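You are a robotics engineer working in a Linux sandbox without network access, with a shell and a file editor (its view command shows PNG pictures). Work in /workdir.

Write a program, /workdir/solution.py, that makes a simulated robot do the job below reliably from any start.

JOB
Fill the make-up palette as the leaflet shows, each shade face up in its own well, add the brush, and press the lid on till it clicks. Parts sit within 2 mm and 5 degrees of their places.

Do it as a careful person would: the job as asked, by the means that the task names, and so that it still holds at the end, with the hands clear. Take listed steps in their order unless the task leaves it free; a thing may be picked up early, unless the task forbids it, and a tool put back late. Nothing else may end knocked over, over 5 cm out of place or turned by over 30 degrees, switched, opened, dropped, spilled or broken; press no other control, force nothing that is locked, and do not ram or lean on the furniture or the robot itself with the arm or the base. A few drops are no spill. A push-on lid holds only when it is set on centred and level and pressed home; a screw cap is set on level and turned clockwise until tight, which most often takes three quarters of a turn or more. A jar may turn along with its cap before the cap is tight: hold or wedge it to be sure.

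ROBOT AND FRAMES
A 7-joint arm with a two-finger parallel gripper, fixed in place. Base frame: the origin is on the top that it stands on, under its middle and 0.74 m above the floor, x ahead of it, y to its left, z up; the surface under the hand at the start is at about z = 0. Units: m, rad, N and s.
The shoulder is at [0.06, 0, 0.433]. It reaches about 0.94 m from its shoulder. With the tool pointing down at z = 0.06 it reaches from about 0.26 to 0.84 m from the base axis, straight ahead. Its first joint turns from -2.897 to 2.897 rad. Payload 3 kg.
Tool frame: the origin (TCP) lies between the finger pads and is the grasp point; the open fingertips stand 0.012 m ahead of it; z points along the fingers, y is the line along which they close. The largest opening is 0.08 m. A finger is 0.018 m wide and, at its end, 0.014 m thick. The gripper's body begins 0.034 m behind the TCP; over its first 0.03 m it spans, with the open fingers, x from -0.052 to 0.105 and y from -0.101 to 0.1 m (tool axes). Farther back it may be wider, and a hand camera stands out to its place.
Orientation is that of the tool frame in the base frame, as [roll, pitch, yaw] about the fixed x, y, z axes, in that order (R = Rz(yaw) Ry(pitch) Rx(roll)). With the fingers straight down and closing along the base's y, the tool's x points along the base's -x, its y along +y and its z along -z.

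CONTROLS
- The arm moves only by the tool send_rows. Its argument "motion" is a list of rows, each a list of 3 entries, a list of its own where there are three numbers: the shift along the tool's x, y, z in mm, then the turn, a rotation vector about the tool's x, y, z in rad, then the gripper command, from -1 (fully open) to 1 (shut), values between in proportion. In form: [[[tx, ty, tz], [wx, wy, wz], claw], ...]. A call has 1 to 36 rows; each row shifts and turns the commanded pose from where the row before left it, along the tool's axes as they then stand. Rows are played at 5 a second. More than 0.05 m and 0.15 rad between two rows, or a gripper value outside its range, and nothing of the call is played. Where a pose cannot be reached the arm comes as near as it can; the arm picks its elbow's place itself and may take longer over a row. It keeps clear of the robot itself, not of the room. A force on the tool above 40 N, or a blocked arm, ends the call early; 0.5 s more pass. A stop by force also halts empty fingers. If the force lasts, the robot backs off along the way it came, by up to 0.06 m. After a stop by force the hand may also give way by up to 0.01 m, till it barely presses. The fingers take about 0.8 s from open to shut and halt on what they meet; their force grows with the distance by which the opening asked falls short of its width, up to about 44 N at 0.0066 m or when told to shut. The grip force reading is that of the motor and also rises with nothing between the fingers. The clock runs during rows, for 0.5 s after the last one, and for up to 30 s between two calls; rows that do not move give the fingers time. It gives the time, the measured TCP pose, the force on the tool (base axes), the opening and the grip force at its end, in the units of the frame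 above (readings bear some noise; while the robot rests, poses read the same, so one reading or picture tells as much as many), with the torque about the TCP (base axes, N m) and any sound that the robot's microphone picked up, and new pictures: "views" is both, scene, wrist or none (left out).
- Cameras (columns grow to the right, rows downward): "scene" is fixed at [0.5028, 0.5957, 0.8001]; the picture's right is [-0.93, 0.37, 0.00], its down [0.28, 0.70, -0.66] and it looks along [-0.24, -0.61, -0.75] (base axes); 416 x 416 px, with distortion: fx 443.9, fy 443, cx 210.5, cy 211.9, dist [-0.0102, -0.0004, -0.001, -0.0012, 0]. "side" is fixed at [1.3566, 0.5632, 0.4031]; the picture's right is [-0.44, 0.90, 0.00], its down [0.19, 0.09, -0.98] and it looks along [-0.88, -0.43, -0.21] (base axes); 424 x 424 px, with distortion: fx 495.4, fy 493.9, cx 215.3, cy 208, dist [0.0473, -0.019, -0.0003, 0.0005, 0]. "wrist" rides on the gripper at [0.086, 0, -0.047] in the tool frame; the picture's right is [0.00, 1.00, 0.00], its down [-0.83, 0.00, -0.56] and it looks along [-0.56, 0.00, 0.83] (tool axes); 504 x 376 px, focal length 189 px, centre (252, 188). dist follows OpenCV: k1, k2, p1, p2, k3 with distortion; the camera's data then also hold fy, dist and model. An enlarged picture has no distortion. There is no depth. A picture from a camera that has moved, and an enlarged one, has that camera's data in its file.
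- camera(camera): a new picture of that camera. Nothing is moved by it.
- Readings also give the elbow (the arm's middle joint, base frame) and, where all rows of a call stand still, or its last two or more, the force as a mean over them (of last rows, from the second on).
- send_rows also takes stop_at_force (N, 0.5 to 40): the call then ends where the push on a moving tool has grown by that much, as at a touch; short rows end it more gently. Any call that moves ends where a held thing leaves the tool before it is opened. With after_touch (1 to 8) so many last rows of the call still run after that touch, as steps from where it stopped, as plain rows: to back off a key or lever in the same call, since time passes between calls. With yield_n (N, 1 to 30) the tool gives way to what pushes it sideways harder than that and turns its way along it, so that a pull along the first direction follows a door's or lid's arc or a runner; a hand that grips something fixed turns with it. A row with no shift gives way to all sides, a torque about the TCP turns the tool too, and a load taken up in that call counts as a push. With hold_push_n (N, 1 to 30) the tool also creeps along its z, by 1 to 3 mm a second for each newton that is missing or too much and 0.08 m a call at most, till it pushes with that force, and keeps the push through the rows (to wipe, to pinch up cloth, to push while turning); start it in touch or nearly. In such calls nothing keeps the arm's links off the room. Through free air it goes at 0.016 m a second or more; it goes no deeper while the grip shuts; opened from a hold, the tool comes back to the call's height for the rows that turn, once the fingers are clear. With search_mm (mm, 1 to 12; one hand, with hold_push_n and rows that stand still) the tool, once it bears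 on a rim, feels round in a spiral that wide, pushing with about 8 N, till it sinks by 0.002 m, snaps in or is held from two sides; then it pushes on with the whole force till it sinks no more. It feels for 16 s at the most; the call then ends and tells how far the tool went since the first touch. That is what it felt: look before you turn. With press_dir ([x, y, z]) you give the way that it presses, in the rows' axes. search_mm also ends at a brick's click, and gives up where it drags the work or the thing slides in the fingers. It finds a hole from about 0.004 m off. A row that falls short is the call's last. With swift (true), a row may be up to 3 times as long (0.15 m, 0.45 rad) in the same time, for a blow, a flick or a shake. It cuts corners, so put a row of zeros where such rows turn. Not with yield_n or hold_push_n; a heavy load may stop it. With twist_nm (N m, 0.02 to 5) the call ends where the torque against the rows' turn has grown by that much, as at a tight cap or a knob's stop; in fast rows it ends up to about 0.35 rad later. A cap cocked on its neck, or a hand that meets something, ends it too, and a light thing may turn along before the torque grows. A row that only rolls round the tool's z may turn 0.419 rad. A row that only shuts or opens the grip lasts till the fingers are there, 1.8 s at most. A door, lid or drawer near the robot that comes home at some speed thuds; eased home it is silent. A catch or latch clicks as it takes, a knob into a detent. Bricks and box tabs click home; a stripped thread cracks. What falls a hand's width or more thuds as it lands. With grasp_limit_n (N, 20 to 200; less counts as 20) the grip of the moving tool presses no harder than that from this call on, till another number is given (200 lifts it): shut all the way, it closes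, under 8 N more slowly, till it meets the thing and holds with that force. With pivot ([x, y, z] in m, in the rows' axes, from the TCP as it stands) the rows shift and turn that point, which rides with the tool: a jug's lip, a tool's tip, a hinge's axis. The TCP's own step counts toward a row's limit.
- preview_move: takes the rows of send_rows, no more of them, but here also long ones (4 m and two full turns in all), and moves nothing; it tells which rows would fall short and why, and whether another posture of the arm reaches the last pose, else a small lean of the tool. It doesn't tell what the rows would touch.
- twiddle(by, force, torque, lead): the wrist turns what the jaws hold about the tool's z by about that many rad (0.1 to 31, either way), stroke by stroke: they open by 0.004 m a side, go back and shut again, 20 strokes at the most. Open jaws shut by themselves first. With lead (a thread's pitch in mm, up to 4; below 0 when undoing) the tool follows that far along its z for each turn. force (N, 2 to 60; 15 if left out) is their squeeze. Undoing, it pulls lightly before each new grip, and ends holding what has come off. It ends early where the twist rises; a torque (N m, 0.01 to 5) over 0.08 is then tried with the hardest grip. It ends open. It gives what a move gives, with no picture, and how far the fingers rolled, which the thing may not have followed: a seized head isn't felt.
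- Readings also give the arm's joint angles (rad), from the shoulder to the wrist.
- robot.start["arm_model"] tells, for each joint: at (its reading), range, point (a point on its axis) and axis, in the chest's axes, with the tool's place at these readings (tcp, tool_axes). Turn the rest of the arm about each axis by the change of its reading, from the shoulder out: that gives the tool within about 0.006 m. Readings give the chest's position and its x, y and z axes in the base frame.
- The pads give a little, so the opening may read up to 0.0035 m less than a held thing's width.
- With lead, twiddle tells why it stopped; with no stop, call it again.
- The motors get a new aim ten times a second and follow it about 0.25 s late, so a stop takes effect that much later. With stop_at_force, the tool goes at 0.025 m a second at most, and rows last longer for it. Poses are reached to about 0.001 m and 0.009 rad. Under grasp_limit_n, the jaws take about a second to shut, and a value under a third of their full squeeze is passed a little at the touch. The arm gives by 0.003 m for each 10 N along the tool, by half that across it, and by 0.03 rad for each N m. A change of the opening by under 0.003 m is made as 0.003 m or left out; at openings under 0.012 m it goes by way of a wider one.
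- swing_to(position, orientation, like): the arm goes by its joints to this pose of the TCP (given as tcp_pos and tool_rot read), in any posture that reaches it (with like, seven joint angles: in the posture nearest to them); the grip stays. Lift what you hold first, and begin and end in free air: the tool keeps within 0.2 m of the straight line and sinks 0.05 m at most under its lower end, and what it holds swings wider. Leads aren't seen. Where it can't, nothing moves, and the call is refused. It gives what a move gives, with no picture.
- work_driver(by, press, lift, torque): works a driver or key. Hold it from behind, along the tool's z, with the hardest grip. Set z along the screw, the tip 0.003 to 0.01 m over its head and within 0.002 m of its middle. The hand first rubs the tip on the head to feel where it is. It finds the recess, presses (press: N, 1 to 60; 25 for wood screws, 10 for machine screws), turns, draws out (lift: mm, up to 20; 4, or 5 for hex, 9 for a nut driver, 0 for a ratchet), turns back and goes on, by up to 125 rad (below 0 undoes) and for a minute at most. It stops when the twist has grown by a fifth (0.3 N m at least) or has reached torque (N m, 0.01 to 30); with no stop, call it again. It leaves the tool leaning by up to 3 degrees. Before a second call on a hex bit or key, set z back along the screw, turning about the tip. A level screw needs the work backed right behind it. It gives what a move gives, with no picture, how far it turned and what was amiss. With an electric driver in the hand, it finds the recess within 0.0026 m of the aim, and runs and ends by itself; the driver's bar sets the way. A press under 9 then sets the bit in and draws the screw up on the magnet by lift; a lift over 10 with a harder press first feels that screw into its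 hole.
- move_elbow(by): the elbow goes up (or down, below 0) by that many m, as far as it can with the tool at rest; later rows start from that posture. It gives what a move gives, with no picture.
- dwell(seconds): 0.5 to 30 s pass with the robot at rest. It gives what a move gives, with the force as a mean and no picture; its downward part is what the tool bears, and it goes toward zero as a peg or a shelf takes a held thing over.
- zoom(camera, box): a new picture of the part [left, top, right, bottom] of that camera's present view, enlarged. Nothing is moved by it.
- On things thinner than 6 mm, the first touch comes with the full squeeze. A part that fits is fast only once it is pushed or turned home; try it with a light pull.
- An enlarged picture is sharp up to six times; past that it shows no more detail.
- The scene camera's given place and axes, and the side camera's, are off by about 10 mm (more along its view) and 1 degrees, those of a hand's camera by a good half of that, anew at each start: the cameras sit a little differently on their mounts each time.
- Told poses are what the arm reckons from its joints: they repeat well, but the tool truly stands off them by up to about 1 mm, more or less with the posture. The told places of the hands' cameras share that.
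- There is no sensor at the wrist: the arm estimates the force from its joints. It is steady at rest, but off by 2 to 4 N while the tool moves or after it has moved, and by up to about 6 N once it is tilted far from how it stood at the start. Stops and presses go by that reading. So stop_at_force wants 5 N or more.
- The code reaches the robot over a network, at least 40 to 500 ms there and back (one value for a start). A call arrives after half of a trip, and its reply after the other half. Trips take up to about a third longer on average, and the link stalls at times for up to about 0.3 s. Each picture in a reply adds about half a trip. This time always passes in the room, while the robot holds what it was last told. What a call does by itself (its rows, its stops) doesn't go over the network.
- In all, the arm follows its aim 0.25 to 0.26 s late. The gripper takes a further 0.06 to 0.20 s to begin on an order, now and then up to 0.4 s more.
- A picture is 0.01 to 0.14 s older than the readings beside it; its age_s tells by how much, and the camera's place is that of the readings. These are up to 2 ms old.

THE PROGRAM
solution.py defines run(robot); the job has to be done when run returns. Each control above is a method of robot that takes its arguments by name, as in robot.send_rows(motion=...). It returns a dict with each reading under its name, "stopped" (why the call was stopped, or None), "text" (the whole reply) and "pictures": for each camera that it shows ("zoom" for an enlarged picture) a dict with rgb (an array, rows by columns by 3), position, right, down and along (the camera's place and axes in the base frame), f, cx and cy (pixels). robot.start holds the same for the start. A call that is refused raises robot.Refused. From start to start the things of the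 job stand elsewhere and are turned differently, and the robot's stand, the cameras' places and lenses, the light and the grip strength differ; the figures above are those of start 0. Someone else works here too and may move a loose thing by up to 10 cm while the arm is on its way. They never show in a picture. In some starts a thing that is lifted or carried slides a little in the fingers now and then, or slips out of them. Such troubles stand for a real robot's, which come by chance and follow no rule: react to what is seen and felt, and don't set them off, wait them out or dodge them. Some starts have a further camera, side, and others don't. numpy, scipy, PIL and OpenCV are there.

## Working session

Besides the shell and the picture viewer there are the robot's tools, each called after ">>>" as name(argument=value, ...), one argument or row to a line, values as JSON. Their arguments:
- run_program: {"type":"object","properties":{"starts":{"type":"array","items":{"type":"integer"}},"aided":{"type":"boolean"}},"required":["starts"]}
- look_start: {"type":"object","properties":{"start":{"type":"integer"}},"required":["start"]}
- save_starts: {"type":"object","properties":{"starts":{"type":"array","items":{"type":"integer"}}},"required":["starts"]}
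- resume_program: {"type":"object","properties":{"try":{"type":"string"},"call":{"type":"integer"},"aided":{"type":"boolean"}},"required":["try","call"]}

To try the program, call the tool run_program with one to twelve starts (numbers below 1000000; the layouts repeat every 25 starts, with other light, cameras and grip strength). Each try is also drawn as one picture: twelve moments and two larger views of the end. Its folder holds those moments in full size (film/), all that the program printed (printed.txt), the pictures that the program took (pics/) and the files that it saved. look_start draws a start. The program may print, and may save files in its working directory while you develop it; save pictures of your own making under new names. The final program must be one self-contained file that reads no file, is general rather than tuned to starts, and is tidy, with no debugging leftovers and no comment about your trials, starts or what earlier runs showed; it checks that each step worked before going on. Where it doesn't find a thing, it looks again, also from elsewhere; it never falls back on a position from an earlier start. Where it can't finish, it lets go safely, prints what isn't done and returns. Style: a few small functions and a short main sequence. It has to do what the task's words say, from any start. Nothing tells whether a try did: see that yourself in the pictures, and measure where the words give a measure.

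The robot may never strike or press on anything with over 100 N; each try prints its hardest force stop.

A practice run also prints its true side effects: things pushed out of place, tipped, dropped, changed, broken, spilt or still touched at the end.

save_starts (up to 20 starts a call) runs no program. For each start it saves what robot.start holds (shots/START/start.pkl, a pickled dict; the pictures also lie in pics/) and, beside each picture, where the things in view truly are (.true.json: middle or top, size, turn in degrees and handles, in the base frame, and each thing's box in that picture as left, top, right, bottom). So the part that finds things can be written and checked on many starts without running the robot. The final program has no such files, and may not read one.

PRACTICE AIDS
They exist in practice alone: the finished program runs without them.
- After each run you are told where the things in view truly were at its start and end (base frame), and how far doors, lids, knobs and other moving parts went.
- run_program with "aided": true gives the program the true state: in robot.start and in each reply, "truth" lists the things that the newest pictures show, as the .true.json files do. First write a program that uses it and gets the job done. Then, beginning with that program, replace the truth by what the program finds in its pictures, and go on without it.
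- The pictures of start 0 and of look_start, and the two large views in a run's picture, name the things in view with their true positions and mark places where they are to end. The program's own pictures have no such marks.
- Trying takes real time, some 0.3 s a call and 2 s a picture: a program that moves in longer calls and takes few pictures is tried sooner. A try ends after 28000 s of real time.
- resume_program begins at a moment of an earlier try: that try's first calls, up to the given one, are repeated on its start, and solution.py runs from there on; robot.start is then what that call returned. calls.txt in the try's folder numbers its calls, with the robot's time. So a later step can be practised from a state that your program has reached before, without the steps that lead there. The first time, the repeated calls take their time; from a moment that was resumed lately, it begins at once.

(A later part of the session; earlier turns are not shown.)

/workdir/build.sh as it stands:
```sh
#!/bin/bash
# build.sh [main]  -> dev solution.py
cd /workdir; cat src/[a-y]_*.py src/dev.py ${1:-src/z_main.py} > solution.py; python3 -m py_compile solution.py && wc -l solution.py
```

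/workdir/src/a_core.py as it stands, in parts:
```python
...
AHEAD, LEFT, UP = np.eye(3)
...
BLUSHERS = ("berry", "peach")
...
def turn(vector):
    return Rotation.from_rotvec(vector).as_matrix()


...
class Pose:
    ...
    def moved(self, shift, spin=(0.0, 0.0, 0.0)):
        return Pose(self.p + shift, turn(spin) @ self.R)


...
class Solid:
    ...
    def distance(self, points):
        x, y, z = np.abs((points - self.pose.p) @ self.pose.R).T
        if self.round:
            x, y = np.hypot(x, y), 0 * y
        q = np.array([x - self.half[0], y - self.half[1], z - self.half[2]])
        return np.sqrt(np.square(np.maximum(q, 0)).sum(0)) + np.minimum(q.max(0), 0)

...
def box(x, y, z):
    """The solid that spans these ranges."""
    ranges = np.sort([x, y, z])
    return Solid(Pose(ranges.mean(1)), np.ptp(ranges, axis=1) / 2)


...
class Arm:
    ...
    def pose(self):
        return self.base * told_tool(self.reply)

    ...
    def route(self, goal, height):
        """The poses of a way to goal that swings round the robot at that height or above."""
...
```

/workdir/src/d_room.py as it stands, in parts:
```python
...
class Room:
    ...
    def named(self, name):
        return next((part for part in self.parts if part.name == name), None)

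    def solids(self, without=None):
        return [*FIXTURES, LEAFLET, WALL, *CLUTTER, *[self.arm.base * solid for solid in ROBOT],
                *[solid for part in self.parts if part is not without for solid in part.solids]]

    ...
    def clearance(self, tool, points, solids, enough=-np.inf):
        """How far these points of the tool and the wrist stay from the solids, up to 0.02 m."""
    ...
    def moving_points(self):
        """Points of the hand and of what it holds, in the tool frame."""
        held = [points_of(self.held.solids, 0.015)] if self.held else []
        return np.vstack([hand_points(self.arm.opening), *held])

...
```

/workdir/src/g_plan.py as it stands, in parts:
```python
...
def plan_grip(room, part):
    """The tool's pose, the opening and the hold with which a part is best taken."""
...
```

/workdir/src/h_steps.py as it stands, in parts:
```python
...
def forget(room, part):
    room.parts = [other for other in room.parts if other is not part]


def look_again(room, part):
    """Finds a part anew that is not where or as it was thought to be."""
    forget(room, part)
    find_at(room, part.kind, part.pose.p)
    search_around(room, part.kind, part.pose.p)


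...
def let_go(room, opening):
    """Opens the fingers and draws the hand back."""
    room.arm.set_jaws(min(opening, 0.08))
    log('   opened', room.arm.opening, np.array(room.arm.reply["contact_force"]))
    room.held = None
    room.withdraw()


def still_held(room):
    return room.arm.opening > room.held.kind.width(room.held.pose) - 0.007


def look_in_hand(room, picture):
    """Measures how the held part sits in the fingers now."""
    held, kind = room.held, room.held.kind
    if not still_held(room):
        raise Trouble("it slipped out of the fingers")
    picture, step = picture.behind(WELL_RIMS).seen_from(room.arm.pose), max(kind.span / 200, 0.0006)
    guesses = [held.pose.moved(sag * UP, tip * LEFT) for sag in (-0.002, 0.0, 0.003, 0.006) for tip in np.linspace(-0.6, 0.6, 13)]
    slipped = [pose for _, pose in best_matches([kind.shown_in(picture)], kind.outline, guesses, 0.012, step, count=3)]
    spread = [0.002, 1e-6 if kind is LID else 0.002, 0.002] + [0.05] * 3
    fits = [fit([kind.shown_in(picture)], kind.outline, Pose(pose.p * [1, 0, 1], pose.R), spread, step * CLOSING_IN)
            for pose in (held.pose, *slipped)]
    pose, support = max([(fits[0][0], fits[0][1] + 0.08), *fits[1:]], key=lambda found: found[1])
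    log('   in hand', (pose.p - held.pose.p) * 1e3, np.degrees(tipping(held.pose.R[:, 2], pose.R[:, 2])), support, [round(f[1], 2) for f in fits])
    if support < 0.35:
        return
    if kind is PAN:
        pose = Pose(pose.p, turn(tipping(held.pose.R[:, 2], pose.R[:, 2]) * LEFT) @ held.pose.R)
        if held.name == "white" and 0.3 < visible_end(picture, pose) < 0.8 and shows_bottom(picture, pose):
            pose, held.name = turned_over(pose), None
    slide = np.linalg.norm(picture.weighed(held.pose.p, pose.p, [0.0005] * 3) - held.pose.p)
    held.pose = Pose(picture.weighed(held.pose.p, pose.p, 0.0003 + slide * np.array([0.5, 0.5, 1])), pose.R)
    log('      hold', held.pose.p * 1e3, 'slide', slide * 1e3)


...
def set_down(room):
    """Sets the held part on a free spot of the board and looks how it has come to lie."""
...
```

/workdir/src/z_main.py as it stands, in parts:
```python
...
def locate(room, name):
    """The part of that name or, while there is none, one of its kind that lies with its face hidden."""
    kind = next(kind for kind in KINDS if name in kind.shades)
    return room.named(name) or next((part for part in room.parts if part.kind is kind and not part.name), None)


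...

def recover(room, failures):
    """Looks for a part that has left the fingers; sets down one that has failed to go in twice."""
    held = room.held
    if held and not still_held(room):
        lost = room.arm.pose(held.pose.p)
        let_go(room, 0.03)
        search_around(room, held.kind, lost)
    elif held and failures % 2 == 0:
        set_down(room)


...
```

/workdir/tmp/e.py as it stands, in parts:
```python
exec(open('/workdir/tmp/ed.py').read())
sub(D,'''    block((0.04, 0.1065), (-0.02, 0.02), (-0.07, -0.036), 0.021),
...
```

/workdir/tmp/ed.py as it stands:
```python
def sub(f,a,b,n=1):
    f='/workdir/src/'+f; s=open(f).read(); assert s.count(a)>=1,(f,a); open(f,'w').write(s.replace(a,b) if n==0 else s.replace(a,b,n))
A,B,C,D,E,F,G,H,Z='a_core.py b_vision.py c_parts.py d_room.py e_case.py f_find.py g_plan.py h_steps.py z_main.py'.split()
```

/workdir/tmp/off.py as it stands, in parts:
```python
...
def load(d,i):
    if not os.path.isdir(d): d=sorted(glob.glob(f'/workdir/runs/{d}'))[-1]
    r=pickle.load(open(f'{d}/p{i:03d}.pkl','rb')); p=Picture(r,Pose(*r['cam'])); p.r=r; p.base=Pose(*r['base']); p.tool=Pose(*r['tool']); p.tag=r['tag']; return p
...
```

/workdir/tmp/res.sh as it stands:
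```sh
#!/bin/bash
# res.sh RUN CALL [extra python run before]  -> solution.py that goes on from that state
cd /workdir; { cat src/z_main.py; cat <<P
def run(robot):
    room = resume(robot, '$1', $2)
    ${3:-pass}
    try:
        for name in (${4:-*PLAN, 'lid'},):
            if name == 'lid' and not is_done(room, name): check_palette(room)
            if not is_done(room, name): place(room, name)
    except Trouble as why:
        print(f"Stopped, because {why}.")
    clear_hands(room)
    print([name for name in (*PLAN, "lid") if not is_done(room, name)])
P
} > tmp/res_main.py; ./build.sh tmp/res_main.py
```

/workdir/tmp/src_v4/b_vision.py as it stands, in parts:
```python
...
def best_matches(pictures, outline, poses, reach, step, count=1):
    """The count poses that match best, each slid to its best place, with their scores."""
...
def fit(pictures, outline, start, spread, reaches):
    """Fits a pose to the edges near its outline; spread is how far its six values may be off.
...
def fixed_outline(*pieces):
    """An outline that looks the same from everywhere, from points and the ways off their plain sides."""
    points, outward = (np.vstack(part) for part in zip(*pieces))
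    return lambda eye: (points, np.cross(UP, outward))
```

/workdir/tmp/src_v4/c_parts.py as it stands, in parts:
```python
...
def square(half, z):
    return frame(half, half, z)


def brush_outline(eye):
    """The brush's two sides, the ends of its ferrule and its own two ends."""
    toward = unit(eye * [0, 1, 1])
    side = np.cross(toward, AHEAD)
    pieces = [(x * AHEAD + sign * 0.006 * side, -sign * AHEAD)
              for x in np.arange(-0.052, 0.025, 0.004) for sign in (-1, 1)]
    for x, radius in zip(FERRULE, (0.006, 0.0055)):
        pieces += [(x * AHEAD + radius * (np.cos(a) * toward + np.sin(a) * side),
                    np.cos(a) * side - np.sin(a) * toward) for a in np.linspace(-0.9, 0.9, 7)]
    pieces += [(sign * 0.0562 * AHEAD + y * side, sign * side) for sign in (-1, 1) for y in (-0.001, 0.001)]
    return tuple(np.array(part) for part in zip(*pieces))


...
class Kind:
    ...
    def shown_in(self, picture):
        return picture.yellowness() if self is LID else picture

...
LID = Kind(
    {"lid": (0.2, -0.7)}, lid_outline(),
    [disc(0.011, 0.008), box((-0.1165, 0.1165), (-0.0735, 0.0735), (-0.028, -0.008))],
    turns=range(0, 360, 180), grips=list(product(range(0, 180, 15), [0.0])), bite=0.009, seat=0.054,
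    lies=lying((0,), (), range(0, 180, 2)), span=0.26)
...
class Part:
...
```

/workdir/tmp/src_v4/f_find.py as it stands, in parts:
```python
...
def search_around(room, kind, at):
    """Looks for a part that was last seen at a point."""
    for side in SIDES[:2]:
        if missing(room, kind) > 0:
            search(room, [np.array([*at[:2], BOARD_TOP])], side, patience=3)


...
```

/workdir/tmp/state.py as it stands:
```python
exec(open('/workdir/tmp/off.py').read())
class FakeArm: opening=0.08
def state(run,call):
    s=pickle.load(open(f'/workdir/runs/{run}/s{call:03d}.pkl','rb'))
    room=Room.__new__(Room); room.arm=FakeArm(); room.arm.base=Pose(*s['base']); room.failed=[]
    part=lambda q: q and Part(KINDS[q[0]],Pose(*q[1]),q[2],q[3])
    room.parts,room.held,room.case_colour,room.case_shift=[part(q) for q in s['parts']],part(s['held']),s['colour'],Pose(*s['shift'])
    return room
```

```bash
cd /workdir && python - <<'E'
exec(open('tmp/ed.py').read())
sub(H,'''    guesses = [held.pose.moved(sag * UP, tip * LEFT) for sag in (-0.002, 0.0, 0.003, 0.006) for tip in np.linspace(-0.6, 0.6, 13)]
    slipped = [pose for _, pose in best_matches([kind.shown_in(picture)], kind.outline, guesses, 0.012, step, count=3)]
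''','''    outline = fixed_outline(BLUSHER_FACE) if held.name in BLUSHERS else kind.outline
    guesses = [held.pose.moved(sag * UP, tip * LEFT) for sag in (-0.002, 0.0, 0.003, 0.006) for tip in np.linspace(-0.6, 0.6, 13)]
    slipped = [pose for _, pose in best_matches([kind.shown_in(picture)], outline, guesses, 0.012, step, count=3)]
''')
sub(H,'fits = [fit([kind.shown_in(picture)], kind.outline, Pose(pose.p * [1, 0, 1]','fits = [fit([kind.shown_in(picture)], outline, Pose(pose.p * [1, 0, 1]')
sub(C,'''def brush_outline(eye):''','''BLUSHER_FACE = square(0.02225, 0.0053)


def brush_outline(eye):''')
E
grep -n "lid" runs/026_start49/log.txt | tail -22 | cut -c1-100 >/dev/null; for r in 026_start49 026_start111 026_start106; do f=runs/$r/log.txt; n=$(grep -n "^== lid" $f | head -1 | cut -d: -f1); tail -n +$n $f | grep "plan\|in hand\|hold \[\|shut\|  in \[\|wells\|pressed\|TROUB" | sed 's/\[np.*//' | cut -c1-110; echo; done
```

```text
  plan lid cost 0.0574 slant 0.0 hold [0.0, 0.0, 9.0] lean 6.5263 open 0.036 free 5.0
   shut 0.0211 24.9 0.022 [-0.3, 0.5, 0.9] [0.4223, 0.6398, -0.1209]
   wells [0.1828, 0.4984, 0.2351] [-0.0, -0.0, -0.0032] 0.7051
   in hand [-0.8583, -0.0, 0.0448] [-0.0763, 1.1502, 0.0] 0.7294 
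      hold [0.2195, 0.0048, 8.5318] slide 0.3704
   in [0.2559, -0.0536, 5.4209] [-0.9, -1.8, 2.1] depth 5.6555
   in hand [-1.0024, -0.0048, 0.0689] [0.059, 0.9447, -0.0024] 0.7429 
      hold [0.0195, 0.0102, 8.1337] slide 0.4215
TROUBLE lid it did not go into its place
   wells [0.0969, 0.8154, 0.2178] [-0.0, -0.0, -0.0014] 0.699
   in hand [-0.9038, -0.0102, 0.6457] [0.0208, 0.145, -0.0008] 0.734 
      hold [0.0131, 0.0095, 8.1933] slide 0.0824
   in [0.0529, 0.429, 6.2124] [-1.1, -0.6, 2.5] depth 6.0
   in hand [-0.9268, -0.0095, 0.8573] [-0.0037, 0.4434, 0.0002] 0.7353 
      hold [0.0429, 0.0137, 8.4052] slide 0.2083
TROUBLE lid it did not go into its place
   in hand [-0.9349, -0.0137, 0.147] [0.0133, 0.1146, -0.0006] 0.7359 
      hold [-0.1194, 0.0104, 8.1043] slide 0.3334
  plan lid cost 0.0133 slant 0.0 hold [0.0, 0.0, 9.0] lean 0.0 open 0.036 free 5.0
   shut 0.0208 25.4 0.022 [-1.6, -0.4, 3.5] [-0.6356, 0.3328, 0.3012]
   wells [-0.518, 0.8146, 0.1946] [-0.0, -0.0, -0.0033] 0.7914
   in hand [0.3355, -0.0, 0.0597] [0.4566, 0.0641, 0.0] 0.8715 
      hold [-0.5495, -0.0035, 9.4789] slide 0.2002
   in [-0.0942, -0.1371, 0.922] [-0.9, -0.9, 3.5] depth 6.0
   in hand [0.2603, 0.0035, 0.1743] [-0.1044, 0.1742, 0.0015] 0.9343 
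      hold [-0.4506, -0.0036, 9.712] slide 0.248
   pressed 14 [-0.487, 0.9907, 64.3] [-0.5, -1.3, 13.3] 
   pressed 22 [-0.0878, 0.8874, 63.2] [-3.1, -4.8, 22.2] snap

  plan lid cost 0.0066 slant 0.0 hold [0.0, 0.0, 9.0] lean 0.0 open 0.036 free 5.0
   shut 0.0208 31.3 0.022 [-0.4, 0.1, 1.9] [-0.2301, -0.1094, 0.1002]
   wells [-1.3557, 0.5689, 0.1621] [-0.0, 0.0, -0.003] 0.835
TROUBLE lid it slipped out of the fingers
  plan lid cost 0.0235 slant 0.0 hold [0.0, 0.0, 9.0] lean 1.3178 open 0.036 free 5.0
   shut 0.0211 31.0 0.022 [-0.7, 1.3, 3.6] [-0.0722, 0.052, -0.1123]
   wells [-0.1915, 0.8064, 0.1053] [-0.0, 0.0, -0.0033] 0.7173
   in hand [-0.4029, 0.0, -1.2246] [-0.1047, -1.559, -0.0] 0.6722 
      hold [-0.4799, -0.0002, 7.6668] slide 1.0521
   in [-0.8315, 0.7251, 4.4125] [-0.1, 1.7, 1.5] depth 4.7895
   in hand [0.0496, 0.0002, -0.0153] [-0.0591, 0.31, -0.0022] 0.7064 
      hold [-0.472, -0.0, 7.6761] slide 0.0149
TROUBLE lid it did not go into its place
   in hand [0.3255, 0.0, 0.1414] [-0.0728, -0.114, -0.0013] 0.6719 
      hold [-0.3536, 0.0001, 7.9205] slide 0.2646
  plan lid cost 0.0708 slant 0.0 hold [0.0, 0.0, 9.0] lean 7.603 open 0.036 free 5.0
   shut 0.0208 31.3 0.022 [-0.3, 2.3, 1.9] [-0.0602, 0.2346, 0.5815]
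   wells [-0.2921, 0.7328, 0.4363] [-0.0, 0.0, -0.0089] 0.7425
   in hand [-1.0872, 0.0, 7.4381] [0.2256, 0.6074, 0.0] 0.6982 
      hold [-0.4733, -0.0097, 16.4579] slide 4.5206
   wells [-0.6711, 0.814, 0.2169] [-0.0, 0.0, -0.0093] 0.7538
   in hand [-0.2676, 0.0097, 0.5845] [-0.0975, -0.2386, 0.0001] 0.7675 
      hold [-0.3828, -0.0043, 16.6902] slide 0.2384
   in [-0.0092, -0.1858, 6.2127] [-1.4, 0.6, 1.0] depth 6.0
   in hand [-0.3198, 0.0043, 0.2831] [0.0137, 0.2008, 0.0004] 0.8062 
      hold [-0.3869, -0.0037, 16.7018] slide 0.0259
TROUBLE lid it did not go into its place
   wells [-0.5499, 0.9089, 0.7551] [-0.0, -0.0, -0.0121] 0.7659
   in hand [-0.6281, 0.0037, 0.3385] [0.1337, 0.2041, -0.0008] 0.7706 
      hold [-0.4695, -0.0068, 16.6157] slide 0.1347
   in [-0.0639, 0.6804, 3.8029] [-0.7, 2.2, -1.0] depth 5.9106
   in hand [0.376, 0.0068, 0.6357] [-0.9287, 1.2009, 0.0183] 0.7718 
      hold [-0.206, -0.0, 17.2914] slide 0.6279
   pressed 14 [-0.7159, 0.1129, 72.2] [-3.7, 0.8, 11.9] 
   pressed 22 [-0.3153, -0.0859, 71.2] [-6.3, -2.1, 17.8] snap

  plan lid cost 0.4044 slant 10.0 hold [0.0, 0.0, 10.0] lean 10.0 open 0.036 free 4.4676
   shut 0.0207 39.6 0.022 [0.1, -1.0, -0.9] [0.3484, 0.1138, 0.0135]
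   wells [-0.4857, 0.4129, -0.3522] [-0.0, -0.0, 0.0036] 0.6866
   in hand [-0.5427, 0.0, 0.3785] [-0.2495, -0.2968, -0.044] 0.8789 
      hold [0.3169, -0.004, 10.0186] slide 0.0395
   in [0.0266, 0.9946, 6.1966] [0.6, 0.2, -1.3] depth 5.9971
   in hand [-0.1193, 0.004, 0.9274] [-0.0864, 0.3121, -0.0171] 0.919 
      hold [0.4881, -0.0033, 10.6934] slide 0.5947
TROUBLE lid it did not go into its place
   wells [-0.2729, -0.1482, 0.1201] [-0.0, -0.0, 0.0012] 0.7575
   in hand [-0.4748, 0.0033, -0.105] [-0.0644, 0.1183, -0.0121] 0.8668 
      hold [0.3452, -0.0027, 10.3985] slide 0.3143
   in [0.487, -0.0798, 1.1534] [-0.7, -0.4, 1.3] depth 5.7387
   in hand [-0.0888, 0.0027, 0.4107] [-0.2411, -0.0343, -0.0417] 0.8631 
      hold [0.4341, -0.0019, 10.6357] slide 0.2441
   pressed 14 [-0.1805, 1.737, 63.9] [-4.0, -0.7, 11.4] snap
```

```bash
cd /workdir && n=$(grep "^== lid" runs/026_start47/log.txt | head -1 | awk '{print $NF}'); echo $n; tmp/res.sh 026_start47 $n "_send = Arm.send
    def send(self, rows, **o):
        r = _send(self, rows, **o)
        log('LEAF', self.pose.p, [t['centre'] + [t['yaw']] for t in robot.camera(camera='scene')['truth'] if 'leaflet' in t['name']]) if 1 else 0
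        return r
    Arm.send = send
    log([t for t in robot.camera(camera='scene')['truth'] if 'leaflet' in t['name']])
    place(room, 'lid')" "'lid'"; grep -n "truth" tmp/*.py src/*.py | head -5
```

```text
394
1751 solution.py
tmp/col1.py:3:    T={t['name']:t for t in robot.start['truth']}
tmp/col1.py:16:        r=robot.camera(camera='wrist'); T.update({t['name']:t for t in r['truth']})
tmp/col1.py:18:    _pk.dump(T,open('truth.pkl','wb'))
tmp/dims.py:4:    run=d.split('/')[-1]; P=recal(run,verbose=True); T=pickle.load(open(d+'/truth.pkl','rb'))
tmp/dims.py:6:    c=tpose(P[0],T['empty palette case']); print('   case truth',(c.p*1e3).round(1),np.degrees(heading(c.R[:,0])).round(2))
```

>>> resume_program(
  try="026_start47",
  call=394,
  aided=true,
)

```text
start 47: the program ran to its end; ended at 717 s after 37 calls; force stops 0; side effects: none; picture: runs/030_start47/film.png
truly, at the start (base frame, m): white eyeshadow pan middle [0.25, 0.098, 0.006], turned -164.0 degrees; gold eyeshadow pan middle [0.492, -0.069, 0.024], turned 135.0 degrees; orange eyeshadow pan middle [0.373, 0.221, 0.006], turned 147.0 degrees; pink eyeshadow pan middle [0.578, 0.041, 0.024], turned -158.0 degrees; purple eyeshadow pan middle [0.454, 0.176, 0.024], turned 68.0 degrees; brown eyeshadow pan middle [0.197, 0.001, 0.024], turned 91.0 degrees; teal eyeshadow pan middle [0.3, 0.155, 0.006], turned 76.0 degrees; blue eyeshadow pan middle [0.351, 0.038, 0.024], turned 136.0 degrees; black eyeshadow pan middle [0.585, -0.034, 0.024], turned 45.0 degrees; berry blusher pan middle [0.015, -0.255, 0.023], turned -137.0 degrees; peach blusher pan middle [0.071, -0.199, 0.023], turned -134.0 degrees; small eyeshadow brush middle [0.293, -0.229, 0.024], turned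 -129.0 degrees; clear palette lid middle [0.178, -0.475, 0.032], turned 139.0 degrees; palette leaflet middle [0.489, -0.347, 0.133], turned -135.0 degrees; palette work board middle [0.287, -0.146, 0.013], turned -135.0 degrees; empty palette case middle [0.259, -0.117, 0.025], turned -135.0 degrees
truly, at the end (base frame, m): white eyeshadow pan middle [0.35, -0.087, 0.033], turned 83.0 degrees; gold eyeshadow pan middle [0.319, -0.119, 0.033], turned 126.0 degrees; orange eyeshadow pan middle [0.288, -0.15, 0.033], turned 51.0 degrees; pink eyeshadow pan middle [0.318, -0.057, 0.033], turned 158.0 degrees; purple eyeshadow pan middle [0.288, -0.088, 0.033], turned 1.0 degrees; brown eyeshadow pan middle [0.256, -0.119, 0.033], turned -139.0 degrees; teal eyeshadow pan middle [0.287, -0.025, 0.033], turned -36.0 degrees; blue eyeshadow pan middle [0.256, -0.056, 0.033], turned 61.0 degrees; black eyeshadow pan middle [0.225, -0.088, 0.033], turned -19.0 degrees; berry blusher pan middle [0.244, -0.179, 0.032], turned -45.0 degrees; peach blusher pan middle [0.197, -0.132, 0.032], turned -44.0 degrees; small eyeshadow brush middle [0.19, -0.186, 0.033], turned -45.0 degrees; clear palette lid middle [0.259, -0.117, 0.044], turned -135.0 degrees; empty palette case middle [0.259, -0.117, 0.025], turned -135.0 degrees; palette work board middle [0.287, -0.146, 0.013], turned -135.0 degrees; palette leaflet middle [0.491, -0.348, 0.133], turned -134.0 degrees
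[]
```

```bash
cd /workdir && grep "LEAF\|leaflet\|route\|visit" runs/030_start47/log.txt | cut -c1-170
```

```text
[{'name': 'palette leaflet', 'centre': [0.489, -0.347, 0.133], 'size': [0.42, 0.193, 0.265], 'yaw': -135.0, 'tilt': 0, 'foot_top_z': [0.0, 0.265]}]
LEAF [-0.0056, 0.0376, 0.1603] [[0.489, -0.347, 0.133, -135.0]]
   visit [0.3256, 0.2053, 0.1042] ok
LEAF [0.3265, 0.2056, 0.1034] [[0.489, -0.347, 0.133, -135.0]]
LEAF [0.3161, 0.1992, 0.0657] [[0.489, -0.347, 0.133, -135.0]]
LEAF [0.3126, 0.1983, 0.051] [[0.489, -0.347, 0.133, -135.0]]
LEAF [0.3127, 0.1981, 0.0512] [[0.489, -0.347, 0.133, -135.0]]
LEAF [0.3258, 0.2056, 0.1048] [[0.489, -0.347, 0.133, -135.0]]
      route -0.0195 0.0132 0.0141
   visit [-0.0076, 0.0205, 0.0939] ok
LEAF [-0.007, 0.0193, 0.0937] [[0.491, -0.348, 0.133, -134.0]]
LEAF [0.0003, 0.0014, 0.0803] [[0.491, -0.348, 0.133, -134.0]]
LEAF [0.0003, 0.0007, 0.0719] [[0.491, -0.348, 0.133, -134.0]]
LEAF [0.0003, 0.0011, 0.0649] [[0.491, -0.348, 0.133, -134.0]]
LEAF [-0.0, 0.0007, 0.0634] [[0.491, -0.348, 0.133, -134.0]]
LEAF [0.0001, 0.0008, 0.0633] [[0.491, -0.348, 0.133, -134.0]]
LEAF [-0.0001, 0.0008, 0.0632] [[0.491, -0.348, 0.133, -134.0]]
LEAF [-0.0014, 0.0058, 0.1139] [[0.491, -0.348, 0.133, -134.0]]
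LEAF [-0.0024, 0.0061, 0.1943] [[0.491, -0.348, 0.133, -134.0]]
```

```bash
cd /workdir && python - <<'E'
exec(open('tmp/state.py').read())
room=state('026_start47',394); lid=room.named('lid')
tool,opening,hold=plan_grip(room,lid)
forget(room,lid); room.held=Part(LID,hold,'lid'); room.arm.opening=0.021
start=Pose(np.array([0.3258, 0.2056, 0.1048]),tool.R); goal=load('030_start47',2).tool
class A(Arm):
    def __init__(s): s.base=room.arm.base
    pose=start
pts=room.moving_points(); REAL=Pose(np.array([0, 0.229, 0]), turn([0.941, 0, 0])) * box((-0.21, 0.21), (0, 0.328), (-0.1, 0))
for h in (0.17,0.24,0.32):
    r=A().route(goal,h)
    print(h,[round(room.clearance(q,pts,room.solids())*1e3) for q in r]); print('  real',[round(REAL.distance(q(pts)).min()*1e3) for q in r]); print('  z',[round(q.p[2]*100) for q in r], [round(q.p[1]*100) for q in r])
E
```

```text
  plan lid cost 0.4854 slant 10.0 hold [0.0, 0.0, 10.0] lean 15.4975 open 0.036 free 4.4676
0.17 [-15, 3, -1, -7, -19, -22, -19, -12, -2, 9, 20, 20, 20, 20, 20, 20, 20, 20, 13]
  real [30, 32, 10, 6, 0, -12, -15, -8, 1, 13, 27, 44, 62, 83, 105, 128, 133, 139, 149]
  z [14, 17, 17, 17, 17, 17, 17, 17, 17, 17, 17, 17, 17, 17, 17, 17, 14, 12, 9] [21, 21, 21, 21, 21, 21, 20, 20, 19, 18, 17, 16, 14, 13, 11, 10, 7, 4, 2]
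0.24 [-14, 4, 20, 20, 20, 20, 17, 18, 20, 20, 20, 20, 20, 20, 20, 20, 20, 20, 20, 20, 20, 20, 13]
  real [30, 32, 42, 58, 51, 46, 36, 23, 27, 33, 43, 54, 69, 85, 104, 124, 146, 169, 164, 159, 154, 149, 149]
  z [14, 17, 21, 24, 24, 24, 24, 24, 24, 24, 24, 24, 24, 24, 24, 24, 24, 24, 21, 18, 15, 12, 9] [21, 21, 21, 21, 21, 21, 21, 21, 20, 20, 19, 18, 17, 16, 14, 13, 11, 10, 8, 6, 5, 3, 2]
0.32 [-13, 7, 20, 20, 15, -20, -20, -21, -20, -20, -19, -17, -13, -9, -2, 6, 16, 20, 20, 20, 20, 20, 20, 20, 20, 13]
  real [30, 33, 45, 62, 81, 101, 97, 91, 80, 70, 74, 80, 90, 102, 116, 132, 151, 171, 193, 216, 204, 192, 180, 168, 156, 149]
  z [14, 18, 21, 25, 28, 32, 32, 32, 32, 32, 32, 32, 32, 32, 32, 32, 32, 32, 32, 32, 28, 24, 21, 17, 13, 9] [21, 21, 21, 21, 21, 21, 21, 21, 21, 21, 20, 20, 19, 18, 17, 16, 14, 13, 11, 10, 8, 7, 6, 4, 3, 2]
```

```bash
cd /workdir && python - <<'E'
exec(open('tmp/ed.py').read())
sub(Z,'''def recover(room, failures):
    """Looks for a part that has left the fingers; sets down one that has failed to go in twice."""
    held = room.held
    if held and not still_held(room):
        lost = room.arm.pose(held.pose.p)
        let_go(room, 0.03)
        search_around(room, held.kind, lost)
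    elif held and failures % 2 == 0:
        set_down(room)
''','''def recover(room, name, failures):
    """Looks for a part that has left the fingers; starts afresh with one that keeps failing."""
    held = room.held
    if held and not still_held(room):
        lost = room.arm.pose(held.pose.p)
        let_go(room, 0.03)
        search_around(room, held.kind, lost)
    elif held and failures % 2 == 0:
        set_down(room)
    elif not held and failures % 3 == 0 and locate(room, name):
        look_again(room, locate(room, name))
''')
sub(Z,'recover(room, failures)','recover(room, name, failures)')
E
./build.sh
```

```text
1735 solution.py
```

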